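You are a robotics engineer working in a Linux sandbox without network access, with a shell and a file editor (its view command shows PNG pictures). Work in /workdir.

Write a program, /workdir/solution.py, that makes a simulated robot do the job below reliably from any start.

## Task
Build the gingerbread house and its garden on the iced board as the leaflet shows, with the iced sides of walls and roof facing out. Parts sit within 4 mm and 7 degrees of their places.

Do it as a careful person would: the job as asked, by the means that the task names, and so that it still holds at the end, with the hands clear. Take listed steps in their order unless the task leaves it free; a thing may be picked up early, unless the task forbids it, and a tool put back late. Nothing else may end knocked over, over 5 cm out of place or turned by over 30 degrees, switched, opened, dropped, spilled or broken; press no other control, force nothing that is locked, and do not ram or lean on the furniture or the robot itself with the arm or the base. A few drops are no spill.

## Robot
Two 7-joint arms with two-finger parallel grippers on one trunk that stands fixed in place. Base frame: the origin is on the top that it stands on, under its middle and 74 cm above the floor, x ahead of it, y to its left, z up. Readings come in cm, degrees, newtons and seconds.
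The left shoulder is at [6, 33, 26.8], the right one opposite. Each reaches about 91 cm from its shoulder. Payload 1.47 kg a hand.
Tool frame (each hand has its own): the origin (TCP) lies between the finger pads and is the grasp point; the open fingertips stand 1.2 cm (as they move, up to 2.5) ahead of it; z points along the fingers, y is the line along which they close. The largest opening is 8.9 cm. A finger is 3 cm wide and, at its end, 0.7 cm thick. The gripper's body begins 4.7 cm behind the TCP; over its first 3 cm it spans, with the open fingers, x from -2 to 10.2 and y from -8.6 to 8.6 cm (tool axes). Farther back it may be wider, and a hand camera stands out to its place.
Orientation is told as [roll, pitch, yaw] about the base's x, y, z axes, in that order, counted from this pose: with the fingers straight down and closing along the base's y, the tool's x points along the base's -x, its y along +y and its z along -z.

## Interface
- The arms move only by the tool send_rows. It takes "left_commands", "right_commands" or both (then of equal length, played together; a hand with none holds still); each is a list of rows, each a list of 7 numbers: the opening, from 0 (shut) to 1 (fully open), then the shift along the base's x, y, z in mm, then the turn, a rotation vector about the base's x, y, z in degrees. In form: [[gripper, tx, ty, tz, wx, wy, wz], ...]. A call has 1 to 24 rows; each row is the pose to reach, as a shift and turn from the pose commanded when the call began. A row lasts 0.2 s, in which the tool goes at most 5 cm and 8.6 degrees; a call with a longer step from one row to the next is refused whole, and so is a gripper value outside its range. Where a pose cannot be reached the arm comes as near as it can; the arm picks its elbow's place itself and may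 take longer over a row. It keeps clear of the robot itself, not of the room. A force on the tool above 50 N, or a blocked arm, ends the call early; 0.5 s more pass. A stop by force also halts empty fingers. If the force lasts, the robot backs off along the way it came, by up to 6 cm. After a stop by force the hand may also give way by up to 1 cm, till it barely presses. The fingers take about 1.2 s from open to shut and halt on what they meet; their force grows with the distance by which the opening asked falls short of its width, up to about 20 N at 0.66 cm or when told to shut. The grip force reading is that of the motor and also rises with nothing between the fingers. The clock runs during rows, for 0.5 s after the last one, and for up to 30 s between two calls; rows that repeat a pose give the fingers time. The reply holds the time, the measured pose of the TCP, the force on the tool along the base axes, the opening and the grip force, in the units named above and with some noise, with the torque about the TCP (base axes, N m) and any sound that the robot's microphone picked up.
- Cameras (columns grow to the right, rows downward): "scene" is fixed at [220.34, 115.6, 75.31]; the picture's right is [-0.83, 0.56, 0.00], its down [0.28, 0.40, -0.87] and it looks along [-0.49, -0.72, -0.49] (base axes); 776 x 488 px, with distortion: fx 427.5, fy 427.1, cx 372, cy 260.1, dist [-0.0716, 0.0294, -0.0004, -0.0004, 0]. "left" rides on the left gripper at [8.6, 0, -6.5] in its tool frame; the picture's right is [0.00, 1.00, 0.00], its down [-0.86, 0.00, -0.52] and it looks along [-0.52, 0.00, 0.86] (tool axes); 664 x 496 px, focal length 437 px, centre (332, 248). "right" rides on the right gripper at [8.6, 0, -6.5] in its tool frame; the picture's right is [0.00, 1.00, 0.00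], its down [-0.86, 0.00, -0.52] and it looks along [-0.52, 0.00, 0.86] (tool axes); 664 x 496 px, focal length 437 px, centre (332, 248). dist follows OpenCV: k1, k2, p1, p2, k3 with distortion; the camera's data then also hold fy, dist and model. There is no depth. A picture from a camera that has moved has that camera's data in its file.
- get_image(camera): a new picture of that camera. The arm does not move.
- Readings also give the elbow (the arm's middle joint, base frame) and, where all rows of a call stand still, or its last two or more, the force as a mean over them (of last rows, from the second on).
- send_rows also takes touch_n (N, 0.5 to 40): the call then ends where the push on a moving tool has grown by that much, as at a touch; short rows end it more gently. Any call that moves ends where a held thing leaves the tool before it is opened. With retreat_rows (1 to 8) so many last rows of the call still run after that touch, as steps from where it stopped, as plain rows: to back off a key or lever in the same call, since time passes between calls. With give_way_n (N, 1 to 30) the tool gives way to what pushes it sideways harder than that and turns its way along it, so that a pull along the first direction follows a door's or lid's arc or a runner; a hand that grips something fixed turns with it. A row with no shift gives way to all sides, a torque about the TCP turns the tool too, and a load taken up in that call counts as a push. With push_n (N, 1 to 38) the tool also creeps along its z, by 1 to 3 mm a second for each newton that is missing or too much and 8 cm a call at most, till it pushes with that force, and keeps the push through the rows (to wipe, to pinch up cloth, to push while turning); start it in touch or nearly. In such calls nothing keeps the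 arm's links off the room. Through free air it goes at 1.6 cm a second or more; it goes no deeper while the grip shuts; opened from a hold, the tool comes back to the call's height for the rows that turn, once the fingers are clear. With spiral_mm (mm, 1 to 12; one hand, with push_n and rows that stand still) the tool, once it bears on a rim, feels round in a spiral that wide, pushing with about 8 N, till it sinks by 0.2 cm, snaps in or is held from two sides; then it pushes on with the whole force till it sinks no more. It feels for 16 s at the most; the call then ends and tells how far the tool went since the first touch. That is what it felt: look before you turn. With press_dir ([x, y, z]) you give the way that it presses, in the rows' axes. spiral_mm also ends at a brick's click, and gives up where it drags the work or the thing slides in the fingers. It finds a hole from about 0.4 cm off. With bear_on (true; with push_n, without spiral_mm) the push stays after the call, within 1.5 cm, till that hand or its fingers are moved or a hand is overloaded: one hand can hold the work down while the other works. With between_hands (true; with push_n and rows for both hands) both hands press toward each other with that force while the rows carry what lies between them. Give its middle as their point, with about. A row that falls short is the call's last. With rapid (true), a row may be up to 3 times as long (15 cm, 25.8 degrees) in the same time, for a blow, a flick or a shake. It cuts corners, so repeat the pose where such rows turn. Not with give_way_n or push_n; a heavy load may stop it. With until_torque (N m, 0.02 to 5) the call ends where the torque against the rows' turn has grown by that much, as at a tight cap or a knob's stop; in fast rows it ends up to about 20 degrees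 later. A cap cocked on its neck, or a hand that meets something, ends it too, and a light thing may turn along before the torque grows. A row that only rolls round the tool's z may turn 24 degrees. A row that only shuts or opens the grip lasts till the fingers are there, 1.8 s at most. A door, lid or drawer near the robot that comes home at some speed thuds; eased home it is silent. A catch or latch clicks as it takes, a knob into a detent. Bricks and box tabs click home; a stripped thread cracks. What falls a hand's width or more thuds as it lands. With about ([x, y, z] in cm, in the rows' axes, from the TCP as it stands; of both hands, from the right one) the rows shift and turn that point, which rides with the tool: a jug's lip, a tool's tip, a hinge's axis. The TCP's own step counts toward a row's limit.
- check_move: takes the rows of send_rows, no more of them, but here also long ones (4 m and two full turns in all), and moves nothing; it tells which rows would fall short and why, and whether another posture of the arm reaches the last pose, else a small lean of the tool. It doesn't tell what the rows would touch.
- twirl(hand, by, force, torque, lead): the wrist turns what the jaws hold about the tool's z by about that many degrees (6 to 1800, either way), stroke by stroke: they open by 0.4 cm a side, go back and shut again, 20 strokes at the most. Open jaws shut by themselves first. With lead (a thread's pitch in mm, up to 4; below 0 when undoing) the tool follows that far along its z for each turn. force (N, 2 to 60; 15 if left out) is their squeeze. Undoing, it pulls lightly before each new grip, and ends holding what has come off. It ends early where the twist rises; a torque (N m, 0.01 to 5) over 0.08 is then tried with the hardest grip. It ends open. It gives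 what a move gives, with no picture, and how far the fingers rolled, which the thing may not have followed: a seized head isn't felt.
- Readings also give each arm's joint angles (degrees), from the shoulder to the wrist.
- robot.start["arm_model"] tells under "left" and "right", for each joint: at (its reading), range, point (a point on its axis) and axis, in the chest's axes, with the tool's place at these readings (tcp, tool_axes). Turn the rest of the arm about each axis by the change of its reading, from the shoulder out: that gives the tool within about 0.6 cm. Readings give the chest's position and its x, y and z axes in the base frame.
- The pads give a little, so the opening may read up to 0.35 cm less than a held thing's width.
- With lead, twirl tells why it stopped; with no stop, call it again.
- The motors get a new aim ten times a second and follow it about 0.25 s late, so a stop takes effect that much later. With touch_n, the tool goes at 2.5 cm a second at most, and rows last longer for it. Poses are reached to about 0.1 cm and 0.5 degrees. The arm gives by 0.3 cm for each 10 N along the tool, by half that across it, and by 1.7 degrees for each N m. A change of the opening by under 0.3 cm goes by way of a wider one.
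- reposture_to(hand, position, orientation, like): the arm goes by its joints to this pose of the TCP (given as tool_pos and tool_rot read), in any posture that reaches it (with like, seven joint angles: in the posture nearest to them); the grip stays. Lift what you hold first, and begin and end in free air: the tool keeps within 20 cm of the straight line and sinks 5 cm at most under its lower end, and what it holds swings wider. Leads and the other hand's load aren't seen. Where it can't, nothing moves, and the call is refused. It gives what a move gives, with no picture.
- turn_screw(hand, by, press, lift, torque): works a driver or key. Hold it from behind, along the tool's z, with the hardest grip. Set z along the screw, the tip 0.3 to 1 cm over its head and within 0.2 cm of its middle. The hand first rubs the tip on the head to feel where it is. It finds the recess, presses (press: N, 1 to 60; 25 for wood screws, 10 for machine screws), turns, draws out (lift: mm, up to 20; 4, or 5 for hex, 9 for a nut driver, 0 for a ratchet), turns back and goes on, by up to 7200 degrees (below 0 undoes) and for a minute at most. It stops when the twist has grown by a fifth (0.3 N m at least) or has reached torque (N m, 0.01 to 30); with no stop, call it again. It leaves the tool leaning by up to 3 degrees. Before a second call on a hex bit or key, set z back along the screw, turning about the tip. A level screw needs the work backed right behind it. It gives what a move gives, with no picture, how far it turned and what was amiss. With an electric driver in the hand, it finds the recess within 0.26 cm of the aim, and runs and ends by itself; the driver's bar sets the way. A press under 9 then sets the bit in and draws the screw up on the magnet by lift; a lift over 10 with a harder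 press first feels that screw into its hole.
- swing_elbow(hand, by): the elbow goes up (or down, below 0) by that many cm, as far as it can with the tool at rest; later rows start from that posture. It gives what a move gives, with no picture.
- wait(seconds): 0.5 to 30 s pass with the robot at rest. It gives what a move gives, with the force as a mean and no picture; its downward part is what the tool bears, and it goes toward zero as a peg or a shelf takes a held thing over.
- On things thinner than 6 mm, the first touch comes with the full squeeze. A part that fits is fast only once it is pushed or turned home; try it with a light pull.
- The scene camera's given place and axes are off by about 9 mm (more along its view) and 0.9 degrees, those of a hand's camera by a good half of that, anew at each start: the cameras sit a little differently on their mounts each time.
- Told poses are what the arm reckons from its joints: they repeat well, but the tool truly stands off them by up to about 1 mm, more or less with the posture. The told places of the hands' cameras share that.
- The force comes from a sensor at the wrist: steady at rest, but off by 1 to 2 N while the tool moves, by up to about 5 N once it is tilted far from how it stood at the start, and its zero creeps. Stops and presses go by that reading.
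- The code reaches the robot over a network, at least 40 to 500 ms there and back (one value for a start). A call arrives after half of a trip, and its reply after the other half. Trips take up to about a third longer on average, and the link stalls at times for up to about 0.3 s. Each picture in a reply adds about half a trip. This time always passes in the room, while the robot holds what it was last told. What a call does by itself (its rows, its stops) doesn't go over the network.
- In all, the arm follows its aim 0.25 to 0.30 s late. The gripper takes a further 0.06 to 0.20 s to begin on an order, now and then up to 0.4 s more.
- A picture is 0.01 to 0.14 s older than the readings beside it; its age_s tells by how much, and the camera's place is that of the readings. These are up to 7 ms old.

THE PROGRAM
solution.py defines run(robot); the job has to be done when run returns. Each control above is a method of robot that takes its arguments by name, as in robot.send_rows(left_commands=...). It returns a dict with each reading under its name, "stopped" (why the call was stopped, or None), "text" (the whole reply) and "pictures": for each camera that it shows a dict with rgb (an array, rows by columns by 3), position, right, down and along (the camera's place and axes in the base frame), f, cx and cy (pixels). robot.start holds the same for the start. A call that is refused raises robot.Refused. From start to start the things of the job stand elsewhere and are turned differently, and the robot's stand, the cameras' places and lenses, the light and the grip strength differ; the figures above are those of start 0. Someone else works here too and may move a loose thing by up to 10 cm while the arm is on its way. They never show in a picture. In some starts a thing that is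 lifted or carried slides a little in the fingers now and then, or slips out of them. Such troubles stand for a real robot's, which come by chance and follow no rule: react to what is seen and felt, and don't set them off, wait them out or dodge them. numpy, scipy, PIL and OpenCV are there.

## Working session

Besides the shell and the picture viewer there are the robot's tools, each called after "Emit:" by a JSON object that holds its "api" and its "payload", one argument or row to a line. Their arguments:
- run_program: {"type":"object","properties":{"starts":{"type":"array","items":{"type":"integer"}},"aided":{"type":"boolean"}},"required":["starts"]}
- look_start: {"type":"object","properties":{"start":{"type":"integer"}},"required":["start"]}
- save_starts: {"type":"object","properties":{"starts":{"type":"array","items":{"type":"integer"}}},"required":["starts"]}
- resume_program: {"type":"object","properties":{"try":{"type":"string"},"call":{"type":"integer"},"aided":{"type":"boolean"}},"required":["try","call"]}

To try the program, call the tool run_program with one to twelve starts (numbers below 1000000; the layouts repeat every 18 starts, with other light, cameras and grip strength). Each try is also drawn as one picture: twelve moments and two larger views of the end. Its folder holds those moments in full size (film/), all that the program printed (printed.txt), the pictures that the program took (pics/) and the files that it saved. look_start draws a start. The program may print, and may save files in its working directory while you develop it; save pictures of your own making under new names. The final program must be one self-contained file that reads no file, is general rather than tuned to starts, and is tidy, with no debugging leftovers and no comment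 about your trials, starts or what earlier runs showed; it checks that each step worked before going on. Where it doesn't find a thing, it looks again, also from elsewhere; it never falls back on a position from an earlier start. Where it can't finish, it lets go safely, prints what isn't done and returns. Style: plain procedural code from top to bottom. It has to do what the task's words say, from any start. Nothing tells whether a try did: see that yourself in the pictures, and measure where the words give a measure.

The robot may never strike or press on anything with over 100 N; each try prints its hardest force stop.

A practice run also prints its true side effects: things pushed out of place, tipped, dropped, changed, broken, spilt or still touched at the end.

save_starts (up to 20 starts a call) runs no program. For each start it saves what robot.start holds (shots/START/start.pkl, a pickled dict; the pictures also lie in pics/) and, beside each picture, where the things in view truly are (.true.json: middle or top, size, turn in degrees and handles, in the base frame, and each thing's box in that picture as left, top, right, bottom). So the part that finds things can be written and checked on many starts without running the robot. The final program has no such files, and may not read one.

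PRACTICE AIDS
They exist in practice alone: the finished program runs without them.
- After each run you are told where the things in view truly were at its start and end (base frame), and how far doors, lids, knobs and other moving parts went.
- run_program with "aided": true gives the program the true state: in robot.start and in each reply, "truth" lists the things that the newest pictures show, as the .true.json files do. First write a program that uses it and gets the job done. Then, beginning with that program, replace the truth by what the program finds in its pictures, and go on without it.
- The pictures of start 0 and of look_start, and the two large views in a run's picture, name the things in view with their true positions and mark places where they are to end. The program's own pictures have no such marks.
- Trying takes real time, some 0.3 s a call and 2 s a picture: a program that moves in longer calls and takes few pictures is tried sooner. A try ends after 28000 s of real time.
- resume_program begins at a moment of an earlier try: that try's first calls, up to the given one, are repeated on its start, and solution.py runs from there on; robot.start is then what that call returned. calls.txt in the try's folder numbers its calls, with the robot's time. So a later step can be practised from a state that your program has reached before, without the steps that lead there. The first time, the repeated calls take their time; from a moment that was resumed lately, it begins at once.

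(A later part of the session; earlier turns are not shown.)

```bash
cd /workdir && ls && cat src/a_geometry.py
```

```text
dev
pics
runs
shots
solution.py
src
start0
v
"""Builds the gingerbread house and its garden on the iced board.

Lengths are in cm and angles in degrees; a pose is a 4 x 4 matrix. In its own frame a part
stands upright on the origin, with x along its width and its iced side toward -y. The board
and the racks have x along their length and their front toward -y.
"""
from functools import lru_cache
from itertools import product
from types import SimpleNamespace

import cv2
import numpy as np
from scipy.optimize import least_squares
from scipy.spatial import ConvexHull
from scipy.spatial.transform import Rotation


# ---------------------------------------------------------------- poses

X, Y, Z = np.eye(3)


def unit(v):
    v = np.asarray(v, float)
    return v / np.maximum(np.linalg.norm(v, axis=-1, keepdims=True), 1e-12)


def pose(place=(0, 0, 0), axes=np.eye(3)):
    result = np.eye(4)
    result[:3, :3], result[:3, 3] = axes, place
    return result


def shift(x=0.0, y=0.0, z=0.0):
    return pose((x, y, z))


def spin(axis, degrees):
    """Rotation matrices about one or many unit axes by one or many angles."""
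    cross = np.cross(np.eye(3), np.asarray(axis, float)[..., None, :])
    angle = np.radians(degrees)[..., None, None]
    return np.eye(3) + np.sin(angle) * cross + (1 - np.cos(angle)) * (cross @ cross)


def turn(axis, degrees):
    return pose(axes=spin(axis, degrees))


def inverse(frame):
    return pose(-frame[:3, :3].T @ frame[:3, 3], frame[:3, :3].T)


def carry(frames, points):
    """The points of a frame (or of each of many frames) in the outer frame."""
    return np.asarray(points) @ np.swapaxes(frames[..., :3, :3], -1, -2) + frames[..., None, :3, 3]


def point_of(frame, point):
    return frame[:3, :3] @ np.asarray(point, float) + frame[:3, 3]


def nudged(frame, change, pivot=(0, 0, 0)):
    """The pose shifted by change[:3] and turned by change[3:] about its own point pivot."""
    axes = Rotation.from_rotvec(np.radians(change[3:])).as_matrix() @ frame[:3, :3]
    return pose(point_of(frame, pivot) + change[:3] - axes @ np.asarray(pivot, float), axes)


def difference(start, end, pivot=(0, 0, 0)):
    """The change with which nudged() leads from start to end."""
    turning = Rotation.from_matrix(end[:3, :3] @ start[:3, :3].T).as_rotvec(degrees=True)
    return np.r_[point_of(end, pivot) - point_of(start, pivot), turning]


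def apart(start, end, pivot=(0, 0, 0)):
    """The distance and the angle between two poses."""
    change = difference(start, end, pivot)
    return np.linalg.norm(change[:3]), np.linalg.norm(change[3:])


def close_to(start, end, distance, angle, pivot=(0, 0, 0)):
    return all(np.array(apart(start, end, pivot)) <= (distance, angle))


def angle_about(axis, start, end):
    """The angle about the axis that turns start toward end."""
    sine = (np.cross(start, end) * axis).sum(-1)
    cosine = (start * end).sum(-1) - (start * axis).sum(-1) * (end * axis).sum(-1)
    return np.degrees(np.arctan2(sine, cosine))


# ---------------------------------------------------------------- the kit

def box(xs, ys, zs):
    return np.array(list(product(xs, ys, zs)), float)


def plate(thickness, *outlines):
    """Convex pieces of a flat part, from their outlines in x and z."""
    return [np.array([(x, y, z) for x, z in outline for y in (-thickness / 2, thickness / 2)])
            for outline in outlines]


def mirrored(outline):
    return [(-x, z) for x, z in outline]


def whole(half):
    return half + mirrored(half)


def pair(outline):
    return outline, mirrored(outline)


def ring(radius, z=0.0, count=20):
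    angles = np.arange(count) * 2 * np.pi / count
    return np.c_[radius * np.cos(angles), radius * np.sin(angles), np.full(count, z)]


def skin(corners, spacing):
    """Points that cover the surface of a convex piece."""
    points = [corners]
    for a, b, c in corners[ConvexHull(corners).simplices]:
        n = int(1.5 * max(np.linalg.norm([a - b, b - c, c - a], axis=1)) / spacing) + 1
        i, j = np.triu_indices(n + 1)
        points.append(a + np.outer(i / n, b - a) + np.outer(1 - j / n, c - a))
    points = np.vstack(points)
    return np.vstack([corners, points[np.unique(np.round(points / spacing), axis=0, return_index=True)[1]]])


def facets(pieces, count=500):
    """Points spread evenly over the outside of the pieces, each with its normal and its colour."""
    triangles, normals, colours = [], [], []
    for piece in pieces:
        hull = ConvexHull(piece.corners)
        triangles += list(piece.corners[hull.simplices])
        normals += list(hull.equations[:, :3])
        colours += [piece.colour] * len(hull.simplices)
    a, b, c = np.swapaxes(triangles, 0, 1)
    areas = np.cumsum(np.linalg.norm(np.cross(b - a, c - a), axis=1))
    steps = np.arange(count) + 0.5
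    k = np.searchsorted(areas, steps / count * areas[-1])
    u, v = np.sqrt(steps * 0.7549 % 1)[:, None], (steps * 0.5698 % 1)[:, None]
    points, normals = a[k] + u * (b[k] - a[k] + v * (c[k] - b[k])), np.array(normals)[k]
    outside = np.all([depth_in(piece, points + 0.03 * normals) < 0 for piece in pieces], axis=0)
    return SimpleNamespace(points=points[outside], normals=normals[outside], colours=np.array(colours)[k][outside])


def depth_in(piece, points):
    """How deep the points lie in a convex piece; below zero outside."""
    return -(points @ piece.planes[:, :3].T + piece.planes[:, 3]).max(1)


def shape(**coloured_pieces):
    """A rigid shape made of convex pieces, listed by their colours."""
    pieces = []
    for colour, corner_sets in coloured_pieces.items():
        for corners in corner_sets:
            bounds = np.r_[np.c_[np.eye(3), -corners.max(0)], np.c_[-np.eye(3), corners.min(0)]]
            planes = np.unique(np.round(np.r_[ConvexHull(corners).equations, bounds], 4), axis=0)
            pieces.append(SimpleNamespace(colour=colour, corners=corners, planes=planes))
    corners = np.vstack([piece.corners for piece in pieces])
    low, high = corners.min(0), corners.max(0)
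    spacing = max(0.35, (high - low).max() / 28)
    return SimpleNamespace(pieces=pieces, corners=corners, low=low, high=high, middle=(low + high) / 2,
                           skin=np.vstack([skin(piece.corners, spacing) for piece in pieces]), facets=facets(pieces))


def gable(*lower_outlines):
    return plate(0.7, *lower_outlines, whole([(6.2, 5.5), (5.94, 6.22), (0, 11.2)]),
                 *pair([(5.94, 6.22), (6.25, 5.3), (7.05, 6.3), (6.45, 6.83)]))


def cane_pieces():
    radius, bend, height = 0.48, 1.03, 6.6
    rings = [carry(shift(bend, 0, height) @ turn(Y, angle) @ shift(-bend), ring(radius, count=12))
             for angle in np.linspace(0, 192, 9)]
    shaft = np.vstack([ring(radius - 0.12), ring(radius, 0.15), ring(radius, height)])
    return [shaft] + [np.vstack(ends) for ends in zip(rings, rings[1:])]


DECK = 1.8          # height of the board and of the racks
SLOT_FLOOR = 0.6    # height of the bottom of their slots
PITCH = 40.0        # slope of the roof
LEAFLET_SHEET = shift(z=0.5) @ turn(X, -30)

SHAPES = {
    "trunk": shape(dark=[box((-13, 4.3), (-5, 5), (0, 10)), box((-4, 2), (-2.5, 2.5), (10, 100)),
                         box((-60, -15), (-150, 150), (0, 150))]),   # with the unseen room behind it
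    "board": shape(white=[box((-13, 13), (-10, 10), (0, DECK))]),
    "house rack": shape(wood=[box((-14, 14), (-11.5, 11.5), (0, DECK))]),
    "garden rack": shape(wood=[box((-13.5, 13.5), (-11.5, 11.5), (0, DECK))]),
    "leaflet": shape(white=[carry(LEAFLET_SHEET, box((-21.5, 21.5), (-0.5, 1), (-0.5, 30.5))),
                            np.r_[box((-18, 18), (2, 21), (0,)), box((-18, 18), (12,), (20,))]]),
    "back gable": shape(brown=gable(whole([(5, 0), (5, 4.75)]), whole([(5, 4.75), (6.25, 5.3), (6.2, 5.5)]))),
    "front gable": shape(brown=gable(*pair([(1.3, 0), (5, 0), (5, 4.75), (1.3, 4.75)]),
                                     *pair([(1.3, 4.75), (5, 4.75), (6.25, 5.3), (6.2, 5.5), (0.8, 5.5)]))),
    "wall": shape(brown=plate(0.7, whole([(3.4, 0), (3.4, 6.4)]))),
    "roof": shape(brown=plate(0.7, whole([(5.5, 0), (5.5, 7.6)]))),
    "door": shape(red=plate(0.7, whole([(1.3, 0), (1.3, 4.4), (0.75, 5.2)]))),
    "chimney": shape(brown=plate(2.4, *pair([(0, 1.13), (1.35, 0), (1.8, 0), (1.8, 3.6), (0, 3.6)])),
                     white=plate(2.6, whole([(1.9, 3.6), (1.9, 4.0), (1.8, 4.1)]))),
    "tree foot": shape(green=plate(0.6, whole([(1.2, 0), (1.2, 1.3)]), whole([(2.33, 1.3), (1.45, 3.15)]),
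                                   whole([(1.82, 3.15), (1.58, 3.65)]),
                                   *pair([(0.35, 3.65), (1.58, 3.65), (1.07, 4.7), (0.35, 4.7)]),
                                   *pair([(0.35, 4.7), (1.33, 4.7), (0.7, 6.0), (0.38, 6.0)]))),
    "tree tip": shape(green=plate(0.6, *pair([(0.35, 0), (2.35, 0), (1.45, 1.9), (0.35, 1.9)]),
                                  *pair([(0.35, 1.9), (1.82, 1.9), (1.58, 2.4), (0.35, 2.4)]),
                                  whole([(1.58, 2.4), (1.07, 3.42)]), whole([(1.35, 3.42), (0.03, 6.25)]))),
    "cane": shape(candy=cane_pieces()),
}
GUMDROP = np.vstack([ring(0.8), ring(0.9, 0.12), ring(0.9, 2.1), ring(0.75, 2.6), ring(0.42, 2.9)])
SHAPES["purple gumdrop"], SHAPES["orange gumdrop"] = shape(purple=[GUMDROP]), shape(orange=[GUMDROP])

# The board's slots (x, y, length along x, length along y) and round holes (x, y, diameter).
SLOTS = [(0, 7.75, 10.1, 0.8), (0, -0.55, 10.1, 0.8), (-4.65, 3.6, 0.8, 6.9), (4.65, 3.6, 0.8, 6.9),
         (1.8, -2.7, 0.8, 2.7), (-9.5, -4.4, 2.5, 0.7), (9.5, -4.4, 2.5, 0.7)]
HOLES = [(-10.2, 5.6, 1.03), (10.2, 5.6, 1.03)] + [(x, -7.7, 1.9) for x in (-5.4, -1.8, 1.8, 5.4)]

# What each rack is cut to hold, and where.
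PACKED = {
    "house rack": [("back gable", -7, 9, SLOT_FLOOR), ("front gable", -7, 1.5, SLOT_FLOOR),
                   ("wall", -7, -6.5, SLOT_FLOOR), ("wall", 7, -6.5, SLOT_FLOOR),
                   ("roof", 7, 1.5, SLOT_FLOOR), ("roof", 7, 9, SLOT_FLOOR)],
    "garden rack": [("door", 3.5, 2, SLOT_FLOOR),
                    ("tree foot", -9.5, 2.5, SLOT_FLOOR), ("tree foot", -3, 2.5, SLOT_FLOOR),
                    ("tree tip", -9.5, 8.5, SLOT_FLOOR), ("tree tip", -3, 8.5, SLOT_FLOOR),
                    ("purple gumdrop", -9, -6.5, DECK), ("orange gumdrop", -3, -6.5, DECK),
                    ("purple gumdrop", 3, -6.5, DECK), ("orange gumdrop", 9, -6.5, DECK)],
}
RACK_HOLES = [(4, 8.5), (9.5, 8.5)]


def add_thing(job, kind, local, base=None):
    thing = SimpleNamespace(kind=kind, shape=SHAPES[kind], base=base, local=local, place=None)
    job.things.append(thing)
    return thing


def where(thing):
    """The pose of a thing or a tool in the base frame."""
    return thing.local if thing.base is None else where(thing.base) @ thing.local


def note_pose(thing, frame, base):
    """Records where a thing is, and what it moves along with."""
    thing.base, thing.local = base, frame if base is None else inverse(where(base)) @ frame


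def things_on(job, base):
    return [thing for thing in job.things if thing.base is base]


def things_but(job, *left_out):
    return [thing for thing in job.things if all(thing is not other for other in left_out)]
```

```bash
cd /workdir && cat src/b_arms.py
```

```text
# ---------------------------------------------------------------- the arms

DOWN = turn(Y, 180)     # the tool's axes at roll, pitch and yaw zero
FULL_GAP = 8.88


def load_arm(start, hand):
    """An arm's joints and tool as they lie with all joint readings at zero, and its camera."""
    model = start["arm_model"][hand]
    chest = pose(start["chest position"], np.transpose(start["chest axes"]))
    frame, axes, points = chest, [], []
    for axis, point, angle in zip(unit(model["axis"]), np.array(model["point"]), model["at"]):
        axes.append(frame[:3, :3] @ axis)
        points.append(point_of(frame, point))
        frame = frame @ pose(point) @ turn(axis, -angle) @ pose(-point)
    tool = pose(model["tcp"], Rotation.from_matrix(np.transpose(model["tool_axes"])).as_matrix())
    return SimpleNamespace(hand=hand, axes=unit(axes), points=np.array(points), zero_tool=frame @ tool,
                           limits=np.array(model["range"]), base=None, asked_gap=start[hand + "_finger_gap"],
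                           mount=inverse(chest @ tool) @ told_camera(start["pictures"][hand]), mount_error=np.eye(4))


def told_camera(picture):
    axes = np.transpose([picture["right"], picture["down"], picture["along"]])
    return pose(picture["position"], Rotation.from_matrix(axes).as_matrix())


def link_frames(arm, postures):
    """For many postures: how each of the seven links has moved from zero, and the tool's pose."""
    frames = [np.tile(np.eye(4), (len(postures), 1, 1))]
    for axis, point, angles in zip(arm.axes, arm.points, np.transpose(postures)):
        joint = frames[0].copy()
        joint[:, :3, :3] = spin(axis, angles)
        joint[:, :3, 3] = point - joint[:, :3, :3] @ point
        frames.append(frames[-1] @ joint)
    return frames[1:] + [frames[-1] @ arm.zero_tool]


def tool_at(arm, posture):
    return link_frames(arm, [posture])[-1][0]


def postures_for(arm, tool):
    """The postures that reach a pose, found in closed form for a sweep of the last joint."""
    axes, (shoulder, elbow, wrist, flange) = arm.axes, arm.points[[0, 3, 5, 6]]
    moved = tool @ inverse(arm.zero_tool)
    q7 = np.arange(-166.0, 167.0, 2.0)
    hand = moved[:3, :3] @ spin(axes[6], -q7)
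    reach = point_of(moved, flange) + hand @ (wrist - flange) - shoulder
    upper, fore = elbow - shoulder, wrist - elbow
    cosine = ((reach ** 2).sum(1) - upper @ upper - fore @ fore) / (2 * np.linalg.norm(upper) * np.linalg.norm(fore))
    within = np.abs(cosine) < 0.95
    if not within.any():
        return np.zeros((0, 7))
    q7, hand, reach = q7[within], hand[within], unit(reach[within])
    q4 = angle_about(axes[3], fore, upper) + np.degrees(np.arccos(cosine[within]))
    bent = spin(axes[3], q4)
    span = unit(upper + bent @ fore)
    swing = unit(np.cross(span, reach))
    aimed = spin(swing, angle_about(swing, span, reach))
    roll_axis, pitch_axis = aimed @ bent @ axes[4], hand @ axes[5]
    along_roll, along_pitch = (roll_axis * reach).sum(1), (pitch_axis * reach).sum(1)
    ratio = -along_roll * along_pitch / np.sqrt(np.maximum((1 - along_roll ** 2) * (1 - along_pitch ** 2), 1e-9))
    found = []
    for side, lean in product((1, -1), (1, -1)):
        swivel = angle_about(reach, roll_axis, pitch_axis) + side * np.degrees(np.arccos(np.clip(ratio, -1, 1)))
        ball = spin(reach, swivel) @ aimed
        q1 = angle_about(axes[0], lean * np.cross(axes[1], axes[2]), ball @ axes[2])
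        rest = spin(axes[0], -q1) @ ball
        q2 = angle_about(axes[1], axes[2], rest @ axes[2])
        q3 = angle_about(axes[2], axes[1], spin(axes[1], -q2) @ rest @ axes[1])
        rest = np.swapaxes(ball @ bent, 1, 2) @ hand
        q5 = angle_about(axes[4], axes[5], rest @ axes[5])
        q6 = angle_about(axes[5], axes[6], spin(axes[4], -q5) @ rest @ axes[6])
        found.append(np.c_[q1, q2, q3, q4, q5, q6, q7][np.abs(ratio) < 1])
    found = np.vstack(found)
    return found[((found > arm.limits[:, 0] + 6) & (found < arm.limits[:, 1] - 6)).all(1)]


def awkwardness(arm, postures):
    """Low for postures with the elbow up and the joints away from their ends."""
    postures = np.atleast_2d(postures)
    elbow_height = carry(link_frames(arm, postures)[2], arm.points[3:4])[:, 0, 2]
    middle, width = np.array([(0, 0, 0, 110, 0, 75, 0), (110, 70, 50, 70, 90, 70, 170)])
    return (((postures - middle) / width) ** 2).sum(1) + (np.maximum(48 - elbow_height, 0) / 8) ** 2


# ---------------------------------------------------------------- room to move

def fingertip(gap):
    """How far the fingertips stand ahead of the TCP; the fingers swing on links."""
    return np.sqrt(5.47 ** 2 - (gap / 2 - 0.94) ** 2) - 2.97


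def finger_pieces(gap):
    tip, half = fingertip(gap), gap / 2
    one = [box((-1.5, 1.5), (half, half + 0.7), (tip - 3.75, tip)),
           box((-0.9, 0.9), (half + 0.7, half + 1.35), (tip - 5, tip - 0.8)),
           np.r_[box((-1.4, 1.4), (half + 0.2, half + 1.5), (tip - 3.9,)), box((-1.4, 1.4), (1.3, 2.7), (-4.7,))],
           np.r_[box((-0.7, 0.7), (half + 1.4,), (tip - 3.9, tip - 5)),
                 box((-0.7, 0.7), (5.45 + 0.37 * gap,), (-3.4 - 0.3 * gap, -5 - 0.3 * gap))]]
    return one + [piece * (1, -1, 1) for piece in one]


@lru_cache(maxsize=None)
def hand_balls(gap):
    """The gripper with its camera as balls in the tool frame: x, y, z, radius."""
    body = [np.r_[box((-2.2, 2.2), (-5.2, 5.2), (-4.7,)), box((-3.6, 3.6), (-4.5, 4.5), (-15,))],
            box((-5.6, -3.2), (-2.2, 2.2), (-11.5, -7.6)), box((7.2, 10.9), (-1.4, 1.4), (-9.6, -6.1)),
            np.r_[box((3,), (-0.6, 0.6), (-12.7, -11.2)), box((8,), (-0.6, 0.6), (-9.5, -8))]]
    fingers = np.vstack([skin(piece, 0.55) for piece in finger_pieces(gap)])
    body = np.vstack([skin(piece, 1.0) for piece in body])
    return np.r_[np.c_[fingers, np.zeros(len(fingers))], np.c_[body, np.full(len(body), 0.3)]]


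def carry_balls(frames, balls):
    centres = carry(np.asarray(frames), balls[:, :3]).reshape(-1, 3)
    return np.c_[centres, np.resize(balls[:, 3], len(centres))]


def chain(start, end, radius):
    return np.c_[np.linspace(start, end, 6), np.full(6, radius)]


def link_balls(arm, postures):
    """Balls round the column, the upper arm, the forearm and the wrist, with the motors at their sides."""
    frames = link_frames(arm, postures)
    shoulder, elbow, wrist, flange = arm.points[[0, 3, 5, 6]]
    outward = np.sign(shoulder[1]) * Y
    shoulder_motor, elbow_motor = shoulder - 8.5 * outward, elbow + 7.5 * outward
    return [chain(shoulder * (1, 1, 0), shoulder, 6.5),
            np.r_[carry_balls(frames[1], chain(shoulder_motor, shoulder_motor + 10 * Z, 5)),
                  carry_balls(frames[2], np.r_[chain(shoulder + 10 * Z, elbow, 5), chain(elbow, elbow_motor, 5)])],
            carry_balls(frames[3], chain(wrist - 25 * Z, wrist, 5)),
            carry_balls(frames[5], np.r_[chain(wrist - 4 * Y, wrist + 4 * Y, 5.5), chain(flange - 11 * Z, flange, 5)])]


def clearance(balls, things, table=True, enough=3.0):
    """The least distance of the balls from the things and the table, up to what is enough."""
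    least = min(enough, (balls[:, 2] - balls[:, 3]).min()) if table else enough
    for thing in things:
        frame = where(thing)
        near = balls[balls[:, 2] - balls[:, 3] < carry(frame, thing.shape.corners)[:, 2].max() + least]
        local = carry(inverse(frame), near[:, :3])
        inside = np.maximum(thing.shape.low - local, local - thing.shape.high).max(1) - near[:, 3] < least
        if inside.any():
            for piece in thing.shape.pieces:
                least = min(least, (-depth_in(piece, local[inside]) - near[inside, 3]).min())
    return least


def ball_gap(some, others):
    squares = (some[:, :3] ** 2).sum(1)[:, None] + (others[:, :3] ** 2).sum(1) - 2 * some[:, :3] @ others[:, :3].T
    return (np.sqrt(np.maximum(squares, 0)) - some[:, 3:] - others[:, 3]).min()


def part_balls(part, frame):
    return np.c_[carry(frame, part.shape.skin), np.zeros(len(part.shape.skin))]


def other_arm(job, arm):
    return job.arms[arm is job.arms[0]]


def arm_clearance(job, arm, postures, with_other=True):
    """The room that the links have toward the things, and that the hand has toward the robot."""
    column, upper, fore, wrist = link_balls(arm, postures)
    coarse = hand_balls(FULL_GAP)[::25] + (0, 0, 0, 1)
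    hand = carry_balls(link_frames(arm, postures)[-1], coarse)
    other = other_arm(job, arm)
    others = link_balls(other, [other.posture])
    others = np.vstack(others + [carry_balls(where(other), coarse)]) if with_other else others[0]
    return min(clearance(np.r_[upper, fore, wrist], things_but(job, *things_on(job, arm))),
               ball_gap(np.r_[hand, wrist], column), ball_gap(np.r_[hand, wrist, fore], others) - 2)


def moving_clearance(job, arm, postures):
    """The room that the arm, its hand and its load have in these postures."""
    held = things_on(job, arm)
    balls = np.vstack([hand_balls(round(arm.gap, 1))[::3]] + [part_balls(part, part.local)[::3] for part in held])
    return min(clearance(carry_balls(link_frames(arm, postures)[-1], balls), things_but(job, *held)),
               arm_clearance(job, arm, postures))


def best_posture(job, arm, tool, near=None, with_other=True):
    """A comfortable posture for a pose that keeps the links clear, or None."""
    postures = postures_for(arm, tool)
    if not len(postures):
        return None
    cost = awkwardness(arm, postures)
    usable = cost < 9
    if near is not None:
        cost = cost + (((postures - near) / 150) ** 2).sum(1)
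    for posture in postures[usable][np.argsort(cost[usable])][:40:5]:
        if arm_clearance(job, arm, [posture], with_other) > 1.0:
            return posture
    return None


def joint_path(start, end):
    return np.linspace(start, end, int(np.abs((end - start) * (1, 1, 1, 1, 0.6, 0.6, 0.3)).max() / 1.5) + 2)


def raised(job, arm, posture, height):
    """A like posture with the tool at least that high, drawn in as far as it has to be."""
    tool = tool_at(arm, posture)
    tool[2, 3] = max(tool[2, 3], height)
    inward = unit((arm.points[0] - tool[:3, 3]) * (1, 1, 0))
    for drawn_in in (0, 4, 8, 14, -6):
        postures = postures_for(arm, pose(inward * drawn_in) @ tool)
        if len(postures):
            nearest = postures[np.argmin(((postures - posture) ** 2).sum(1))]
            if np.abs(nearest - posture).max() < 70:
                return nearest
    return posture


def plan_route(job, arm, goal):
    """Postures that lead to the goal with the joints turning evenly between them, or None."""
    start, known = arm.posture, {}
    at_ends = [moving_clearance(job, arm, [end]) - 0.3 for end in (start, goal)]

    def leg_is_clear(a, b):
        key = a.tobytes() + b.tobytes()
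        if key not in known:
            needed = min([1.5] + [room for room, end in zip(at_ends, (start, goal)) if a is end or b is end])
            known[key] = moving_clearance(job, arm, joint_path(a, b)) > needed
        return known[key]

    if leg_is_clear(start, goal):
        return [goal]
    for height in (22, 29, 36, 44):
        first, middle, last = (raised(job, arm, q, height) for q in (start, (start + goal) / 2, goal))
        for via in ([middle], [first], [last], [first, last], [first, middle, last]):
            if all(leg_is_clear(a, b) for a, b in zip([start] + via, via + [goal])):
                return via + [goal]
    return None


# ---------------------------------------------------------------- moving

def note_readings(job, reply):
    for arm in job.arms:
        angles = Rotation.from_euler("xyz", reply[arm.hand + "_tool_rot"], degrees=True)
        arm.local = pose(reply[arm.hand + "_tool_pos"], angles.as_matrix()) @ DOWN
        arm.posture = np.array(reply[arm.hand + "_joint angles"], float)
        arm.gap = reply[arm.hand + "_finger_gap"]
        arm.force = np.array(reply[arm.hand + "_wrist_force"], float)
    return not reply["stopped"]


def glide(job, arm, *goals, gap=None, step=2.5, turn_step=6.0, rest=0, **options):
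    """Moves the tool in straight lines through the goals. False if it was stopped on the way."""
    arm.asked_gap = arm.asked_gap if gap is None else gap
    tools = [where(arm)]
    for goal in goals:
        start = tools[-1]
        count = int(max(np.array(apart(start, goal)) / (step, turn_step))) + 1
        tools += [nudged(start, difference(start, goal) * k / count) for k in range(1, count + 1)]
    tools = tools[1:] + tools[-1:] * rest
    for first in range(0, len(tools), 24):
        if not close_to(where(arm), tools[first], 4.9, 8.5):
            return False
        opening = float(np.clip(arm.asked_gap / FULL_GAP, 0, 1))
        rows = [[opening] + (difference(where(arm), tool) * (10, 10, 10, 1, 1, 1)).tolist()
                for tool in tools[first:first + 24]]
        if not note_readings(job, job.robot.send_rows(**{arm.hand + "_commands": rows}, **options)):
            return False
    return True


def set_gap(job, arm, gap):
    glide(job, arm, gap=gap, rest=2)


def travel(job, arm, goal):
    """Takes the arm through free air into a posture. False if it can't get there."""
    route = plan_route(job, arm, goal)
    for posture in route or []:
        tool = tool_at(arm, posture)
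        angles = Rotation.from_matrix((tool @ DOWN)[:3, :3]).as_euler("xyz", degrees=True)
        try:
            note_readings(job, job.robot.reposture_to(hand=arm.hand, position=tool[:3, 3].tolist(),
                                                      orientation=angles.tolist(), like=posture.tolist()))
        except job.robot.Refused:
            glide(job, arm, *link_frames(arm, joint_path(arm.posture, posture)[:0:-2][::-1])[-1], step=4)
        if not close_to(where(arm), tool, 1.0, 4.0):
            return False
    return route is not None


def park(job, arm):
    """Puts an arm high up in front of its own shoulder, out of the other's way."""
    side = np.sign(arm.points[0, 1])
    spot = arm.points[0] + (24, side * 19, 12)
    if np.linalg.norm(where(arm)[:3, 3] - spot) < 3:
        return
    for yaw in (-90, 0, 90, 180):
        posture = best_posture(job, arm, pose(spot) @ turn(Z, side * yaw) @ DOWN, arm.posture)
        if posture is not None and travel(job, arm, posture):
            return
```

```bash
cd /workdir && cat src/c_vision.py
```

```text
# ---------------------------------------------------------------- pictures

@lru_cache(maxsize=None)
def finger_shape(gap):
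    return shape(dark=finger_pieces(gap))


def take_picture(job, arm):
    picture = job.robot.get_image(camera=arm.hand)["pictures"][arm.hand]
    told = told_camera(picture)
    fingers = SimpleNamespace(shape=finger_shape(round(arm.gap, 1)), base=None, local=told @ inverse(arm.mount))
    return SimpleNamespace(arm=arm, told=told, eye=told @ arm.mount_error, fingers=fingers, maps={},
                           rgb=np.asarray(picture["rgb"], np.float32), focal=picture["f"],
                           centre=np.array([picture["cx"], picture["cy"]]) - 0.5)


def project(view, points, eye=None):
    """The pixels at which points of the base frame show."""
    eye = view.eye if eye is None else eye
    seen = (points - eye[:3, 3]) @ eye[:3, :3]
    return seen[..., :2] / np.maximum(seen[..., 2:], 0.5) * view.focal + view.centre


def on_plane(view, pixel, height):
    ray = view.eye[:3, :3] @ np.r_[(pixel - view.centre) / view.focal, 1]
    return view.eye[:3, 3] + ray * (height - view.eye[2, 3]) / min(ray[2], -0.05)


def sample(image, pixels):
    """The values of an image at a grid of pixels; zero outside."""
    return cv2.remap(image, np.asarray(pixels, np.float32), None, cv2.INTER_LINEAR)


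def in_picture(view, pixels, margin=0):
    return ((pixels >= margin) & (pixels <= np.array(view.rgb.shape[1::-1]) - 1 - margin)).all(-1)


def blur(image, sigma):
    return cv2.GaussianBlur(image, (0, 0), sigma)


def morph(image, operation, size, outline=cv2.MORPH_RECT):
    return cv2.morphologyEx(image, operation, cv2.getStructuringElement(outline, (int(size) | 1,) * 2))


def ramp(values, zero, one):
    return np.clip((values - zero) / (one - zero), 0, 1)


def silhouettes(view, things, widened=0):
    """A mask of the pixels that the things cover."""
    mask = np.zeros(view.rgb.shape[:2], np.uint8)
    for thing in things:
        for piece in thing.shape.pieces:
            corners = carry(where(thing), piece.corners)
            if ((corners - view.eye[:3, 3]) @ view.eye[:3, 2]).min() > 1:
                cv2.fillConvexPoly(mask, cv2.convexHull(project(view, corners).round().astype(np.int32)), 1)
    return morph(mask, cv2.MORPH_DILATE, 2 * widened) > 0


def hidden(eye, points, things, margin=0.0):
    """Which points can't be seen from the eye because one of the things is in the way."""
    result = np.zeros(len(points), bool)
    for thing in things:
        to_thing = inverse(where(thing))
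        starts, end = carry(to_thing, points), point_of(to_thing, eye[:3, 3])
        for piece in thing.shape.pieces:
            outside = starts @ piece.planes[:, :3].T + piece.planes[:, 3] - margin
            rate = (end - starts) @ piece.planes[:, :3].T + 1e-9
            enters = np.where(rate < 0, -outside / rate, 0).max(1)
            leaves = np.where(rate > 0, -outside / rate, 1).min(1)
            result |= np.maximum(enters, 0.005) < leaves
    return result


def colour_map(view, colour):
    """For each pixel, from 0 to 1, how much it looks like one of the kit's colours."""
    if not view.maps:
        red, green, blue = np.moveaxis(np.log(blur(view.rgb, 0.8) + 8), 2, 0)
        light = (red + green + blue) / 3
        grey = (np.abs(red - green) < 0.15) & (np.abs(green - blue) < 0.15) & (light > 4.6)
        cast = [np.median(tint[grey]) if grey.mean() > 0.03 else 0 for tint in (red - green, green - blue)]
        reddish, yellowish = red - green - cast[0], green - blue - cast[1]
        tinted, lit = ramp(np.hypot(reddish, yellowish), 0.15, 0.35), ramp(np.maximum(red, green), 3.4, 3.8)
        per_cm = view.focal * -min(view.eye[2, 2], -0.5) / max(view.eye[2, 3] - 2, 12)
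        bright = ramp(light - morph(light, cv2.MORPH_OPEN, 4.5 * per_cm), 0.06, 0.2) * (1 - tinted)
        stripes = ramp(reddish - 2 * np.abs(yellowish), 0.04, 0.16) * ramp(red, 4.4, 4.8)
        paper = morph(blue, cv2.MORPH_CLOSE, 5 * per_cm)
        baked = ramp(reddish - 0.25 * yellowish, 0.19, 0.31) * ramp(yellowish - 0.4 * reddish, 0.0, 0.2) * lit
        view.maps.update(
            brown=baked, orange=baked * ramp(red, 4.5, 4.8), white=np.maximum(bright, 0.4 * (1 - tinted)),
            wood=ramp(np.abs(reddish) + np.abs(yellowish), 0.2, 0.55) * lit,
            green=ramp(-reddish, 0.05, 0.35) * lit,
            red=ramp(reddish - yellowish, 0.1, 0.5) * ramp(yellowish, -0.3, -0.1) * lit,
            purple=ramp(-yellowish, 0.0, 0.4) * ramp(reddish, 0.1, 0.3) * lit,
            stripes=stripes, ink=ramp(paper - blue, 0.3, 1.1) * ramp(paper, 4.7, 5.1),
            candy=np.maximum(bright, morph(stripes, cv2.MORPH_CLOSE, 1.4 * per_cm)))
    return view.maps[colour].astype(np.float32, copy=False)


# ---------------------------------------------------------------- fitting shapes to pictures

def edges_near(view, points, normals, inside, reach):
    """Looks along each normal for the place where the map `inside` falls off.

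    Gives a mask of the points for which there is one, and the pixels of the edges.
    """
    steps = np.arange(-reach - 3, reach + 3.01, 0.5)
    start, rows = project(view, points), np.arange(len(points))
    lines = start[:, None] + normals[:, None] * steps[:, None]
    values = cv2.blur(sample(inside, lines), (3, 1))
    fall = values[:, :-12] + values[:, 3:-9] - values[:, 9:-3] - values[:, 12:]
    rough = np.argmax(fall * (1 - 0.5 * (steps[6:-6] / reach) ** 2), axis=1)
    change = np.linalg.norm(np.gradient(cv2.GaussianBlur(sample(view.rgb, lines), (9, 1), 1.5), axis=1), axis=2)
    peak = rough + 2 + np.argmax(change[rows[:, None], rough[:, None] + np.arange(2, 11)], axis=1)
    before, at, after = (change[rows, peak + k] for k in (-1, 0, 1))
    fine = steps[peak] + np.clip(0.25 * (after - before) / np.maximum(2 * at - before - after, 1e-3), -0.5, 0.5)
    found = (fall[rows, rough] > 0.6) & in_picture(view, lines).all(1)
    return found, start + normals * fine[:, None]


def outline(view, form, frame):
    """Points of a shape on its outline in a view, with outward normals in the picture and colours."""
    points, normals, colours = [np.zeros((0, 3))], [np.zeros((0, 2))], []
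    for piece in form.pieces:
        pixels = project(view, carry(frame, piece.corners))
        order = cv2.convexHull(pixels.astype(np.float32), returnPoints=False)[:, 0]
        order = np.r_[order, order[0]]
        sides = np.diff(pixels[order], axis=0)
        way = np.r_[0, np.cumsum(np.linalg.norm(sides, axis=1))]
        marks = np.arange(1, way[-1], max(3.5, way[-1] / 250))
        points.append(np.transpose([np.interp(marks, way, column) for column in piece.corners[order].T]))
        normals.append(unit(sides[np.searchsorted(way, marks) - 1][:, ::-1] * (1, -1)))
        colours += [piece.colour] * len(marks)
    points, normals = np.vstack(points), np.vstack(normals)
    beside = carry(frame, points) + 0.1 * normals @ view.eye[:3, :2].T
    beyond = beside + 20 * unit(beside - view.eye[:3, 3])
    colours, free = np.array(colours), ~hidden(view.eye, beside, [SimpleNamespace(shape=form, base=None, local=frame)])
    for colour in set(colours):
        alike = SimpleNamespace(pieces=[piece for piece in form.pieces if piece.colour == colour])
        free &= (colours != colour) | ~hidden(view.eye, beyond, [SimpleNamespace(shape=alike, base=None, local=frame)])
    return points[free], normals[free], colours[free]


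def rims():
    """Points on the rims of the board's slots and holes, with their outward directions."""
    points, outward = [], []
    for x, y, diameter in HOLES:
        points += list(ring(diameter / 2, DECK, 16) + (x, y, 0))
        outward += list(ring(1, count=16))
    for (x, y, *size), (across, along), side in product(SLOTS, ((X, Y), (Y, X)), (-1, 1)):
        half = np.r_[size, 0] / 2
        for way in np.linspace(0.22 - half @ along, half @ along - 0.22, int(3 + 2 * half @ along)):
            points.append((x, y, DECK) + side * across * half + way * along)
            outward.append(side * across)
    return np.array(points), np.array(outward)


RIMS = rims()


def edge_marks(job, view, thing, frame, reach):
    """The edges of a thing that a view shows near where they would be at this pose."""
    if thing.kind == "board":
        points, outward = RIMS
        along = project(view, carry(frame, points + 0.01 * np.cross(outward, Z))) - project(view, carry(frame, points))
        normals, colours = unit(along[:, ::-1] * (1, -1)), np.full(len(points), "ink")
    else:
        points, normals, colours = outline(view, thing.shape, frame)
    placed = carry(frame, points)
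    visible = in_picture(view, project(view, placed), reach + 3)
    visible[visible] = ~hidden(view.eye, placed[visible], things_but(job, thing), 0.12)
    visible[visible] = ~hidden(view.eye, placed[visible], [view.fingers], 0.12)
    found, pixels = np.zeros(len(points), bool), np.zeros((len(points), 2))
    for colour in set(colours[visible]):
        these = visible & (colours == colour)
        found[these], pixels[these] = edges_near(view, placed[these], normals[these], colour_map(view, colour), reach)
    return SimpleNamespace(view=view, points=placed[found], pixels=pixels[found], normals=normals[found],
                           sought=visible.sum())


def misses(marks, motion=np.eye(4), eye=None):
    """By how many pixels the model's edges, after a motion, lie outside the ones that were seen."""
    return ((project(marks.view, carry(motion, marks.points), eye) - marks.pixels) * marks.normals).sum(1)


def agreement(all_marks):
    """The share of the edges in sight that lie where the model has them."""
    agreeing = sum((np.abs(misses(marks)) < 1.8).sum() for marks in all_marks)
    return agreeing / max(sum(marks.sought for marks in all_marks), 15)


def fit(job, views, thing, leeway, reaches=(8, 5, 3), riders=(), axes=np.eye(3)):
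    """Moves the record of a thing onto its edges in the views, and tells how well they agree.

    The leeway is how far it may be off along and about the given axes. Riders move with it.
    """
    start = where(thing)

    def all_marks(reach):
        return [edge_marks(job, view, one, where(one), reach) for view in views for one in (thing, *riders)]

    def moved(x):
        change = x[:6] * leeway
        return nudged(start, np.r_[axes @ change[:3], axes @ change[3:]], thing.shape.middle)

    def residuals(x, seen, undo):
        return np.concatenate([misses(marks, moved(x) @ undo) + 0.15 * x[6] for marks in seen])

    x = np.zeros(7)
    for reach in reaches:
        x = solve(residuals, x, reach / 4, all_marks(reach), inverse(where(thing)))
        note_pose(thing, moved(x), thing.base)
    return agreement(all_marks(3))


def solve(residuals, x, scale, *arguments):
    """Least squares that discounts outliers and holds each unknown to about one unit."""
    for _ in range(6):
        now = residuals(x, *arguments)
        slopes = np.transpose([(residuals(x + 1e-3 * step, *arguments) - now) / 1e-3 for step in np.eye(len(x))])
        weighted = slopes.T / (scale ** 2 + now ** 2)
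        x = x - np.linalg.solve(weighted @ slopes + np.eye(len(x)), weighted @ now + x)
    return x


def likeness(views, form, frames):
    """For many poses of a shape: how much of its colours the views show where it would be."""
    facet, scores = form.facets, 0.0
    points, normals = carry(frames, facet.points), facet.normals @ np.swapaxes(frames[:, :3, :3], 1, 2)
    for view in views:
        sight = view.eye[:3, 3] - points
        distance = np.linalg.norm(sight, axis=2)
        facing = np.maximum((sight * normals).sum(2), 0) / distance
        pixels = project(view, points)
        for colour in set(facet.colours):
            if ("evidence", colour) not in view.maps:
                evidence = (2 * colour_map(view, colour) - 1) * ~silhouettes(view, [view.fingers], 3)
                view.maps["evidence", colour] = evidence.astype(np.float32)
            these = facet.colours == colour
            scores += (sample(view.maps["evidence", colour], pixels[:, these]) * facing[:, these]).sum(1)
    return 4 * scores / len(facet.points) / len(views)


def search(views, form, guesses, leeway, axes=np.eye(3), keep=4):
    """The likeliest poses of a shape, best first, by refining the best guesses in ever smaller steps."""
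    guesses, random, found = np.array(guesses), np.random.default_rng(0), []
    scores = np.concatenate([likeness(views, form, some) for some in np.array_split(guesses, len(guesses) // 300 + 1)])
    for best in guesses[np.argsort(-scores)[:keep]]:
        for scale in 0.8 ** np.arange(12):
            changes = random.normal(size=(50, 6)) * leeway * scale
            changes[0] = 0
            changes = np.c_[changes[:, :3] @ axes.T, changes[:, 3:] @ axes.T]
            tried = likeness(views, form, np.array([nudged(best, change, form.middle) for change in changes]))
            best = nudged(best, changes[np.argsort(-tried)[:4]].mean(0), form.middle)
        found.append((likeness(views, form, best[None])[0], best))
    return sorted(found, key=lambda entry: -entry[0])


def calibrate(job, arm, views):
    """Finds how a hand's camera really sits, from views of the board with the wrist turned."""
    start_board, start_error = where(job.board), arm.mount_error

    def unpack(x):
        return (nudged(start_board, x[:6] * (1, 1, 0.01, 0.02, 0.02, 3)),
                start_error @ nudged(np.eye(4), x[6:12] * (0.5, 0.5, 0.5, 1, 1, 1)))

    def residuals(x, seen, undo):
        board, error = unpack(x)
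        return np.concatenate([misses(marks, board @ back, marks.view.told @ error) + 0.3 * x[12]
                               for marks, back in zip(seen, undo)])

    seen, undo = [], []
    for view in views:
        job.board.local = locate([view], board_pattern(), start_board)[1]
        if fit(job, [view], job.board, (1, 1, 0.5, 1, 1, 3), (6, 4, 3)) > 0.5:
            seen.append(edge_marks(job, view, job.board, job.board.local, 3))
            undo.append(inverse(job.board.local))
    job.board.local = start_board
    if len(seen) < 3:
        return False
    x = np.zeros(13)
    for scale in (10, 1):
        x = solve(residuals, x, scale, seen, undo)
    job.board.local, arm.mount_error = unpack(x)
    return np.median(np.abs(residuals(x, seen, undo))) < 0.7


# ---------------------------------------------------------------- finding the large things

PLAN_CORNER, PLAN_SIZE, PLAN_SCALE = np.array([-20, -100]), (120, 200), 2.5


def plan_view(views, colour, height):
    """A colour's map as seen from straight above at a height: rows along x, columns along y."""
    cells = np.indices((np.array(PLAN_SIZE) * PLAN_SCALE).astype(int)).transpose(1, 2, 0) / PLAN_SCALE + PLAN_CORNER
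    points = np.dstack([cells, np.full(cells.shape[:2], height)])
    total, weight = 0.0, 1e-3
    for view in views:
        pixels, free = project(view, points), np.float32(~silhouettes(view, [view.fingers], 25))
        total = total + sample(blur(colour_map(view, colour), 1.5) * free, pixels)
        weight = weight + sample(free, pixels)
    return total / weight


def locate(views, pattern, near=None):
    """The score and the pose on the table at which a pattern matches the views best.

    A pattern is a list of layers: a colour, a height, spots that have the colour, spots that don't.
    """
    plans = [blur(plan_view(views, colour, height), 0.8) for colour, height, _, _ in pattern]
    radius = int(max(np.linalg.norm(np.r_[have, lack], axis=1).max() for _, _, have, lack in pattern) * PLAN_SCALE) + 2
    yaws = np.arange(0, 360, 4) if near is None else angle_about(Z, X, near[:3, 0]) + np.arange(-4, 5, 2)
    best = (-np.inf, None)
    for yaw in yaws:
        score = 0.0
        for plan, (_, _, have, lack) in zip(plans, pattern):
            kernel = np.zeros((2 * radius + 1,) * 2, np.float32)
            for spots, sign in ((have, 1), (lack, -1)):
                cells = np.round(spots @ spin(Z, yaw)[:2, :2].T * PLAN_SCALE).astype(int) + radius
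                np.add.at(kernel, tuple(cells.T), sign / len(spots) / len(pattern))
            score = score + cv2.filter2D(plan, -1, kernel, borderType=cv2.BORDER_CONSTANT)
        if score.max() > best[0]:
            cell = np.array(np.unravel_index(score.argmax(), score.shape))
            best = (score.max(), shift(*(cell / PLAN_SCALE + PLAN_CORNER)) @ turn(Z, yaw))
    return best


def patch(x, y, width, depth, spacing=0.4):
    return np.array(list(product(np.linspace(x - width / 2, x + width / 2, int(width / spacing) + 2),
                                 np.linspace(y - depth / 2, y + depth / 2, int(depth / spacing) + 2))))


def surround(x, y, width, depth, by):
    spots = patch(0, 0, width + 2 * by, depth + 2 * by)
    return spots[(np.abs(spots) > (width / 2, depth / 2)).any(1)] + (x, y)


def board_pattern():
    cuts = SLOTS + [(x, y, 0.85 * diameter, 0.85 * diameter) for x, y, diameter in HOLES]
    return [("ink", DECK, np.vstack([patch(x, y, w - 0.3, d - 0.3) for x, y, w, d in cuts]),
             np.vstack([surround(x, y, w + 1, d + 1, 1.2) for x, y, w, d in cuts]))]


def rack_pattern(kind):
    width, depth, _ = SHAPES[kind].high - SHAPES[kind].low
    packed = [(SHAPES[part], x, y) for part, x, y, _ in PACKED[kind]]
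    layers = [("wood", DECK, surround(0, 0, width - 6, depth - 6, 2.7), surround(0, 0, width + 1, depth + 1, 1.5))]
    for colour in sorted({form.pieces[0].colour for form, _, _ in packed} & {"brown", "green", "purple"}):
        cuts = [(x, y, form.high[0], form.high[1]) for form, x, y in packed if form.pieces[0].colour == colour]
        layers.append((colour, 3.2, np.vstack([patch(*cut) for cut in cuts]), patch(0, 0, width, depth, 1.0)))
    return layers


def leaflet_pattern():
    """The title and the rows of drawings, by their height on the sheet, their middles and their width."""
    rows = [(4.5, (-16.2, -2.5, 11.9), 2.5), (13.5, (-16, 0, 8.2, 16.2), 2.0), (22, (-7.3, 0.3, 8, 16), 2.0),
            (28.4, (-14, -6, 2, 7), 6.0)]
    layers = []
    for height, middles, width in rows:
        _, y, z = point_of(LEAFLET_SHEET, (0, 0, height))
        blanks = (14, 17, 19) if height > 27 else (-10, 5.5, 18.5) if height < 9 else (-20.3, -12, -4, 4, 12)
        layers.append(("ink", z, np.vstack([patch(x, y, width, 0.5) for x in middles]),
                       np.vstack([patch(x, y, 0.8, 1.0) for x in blanks])))
    return layers
```

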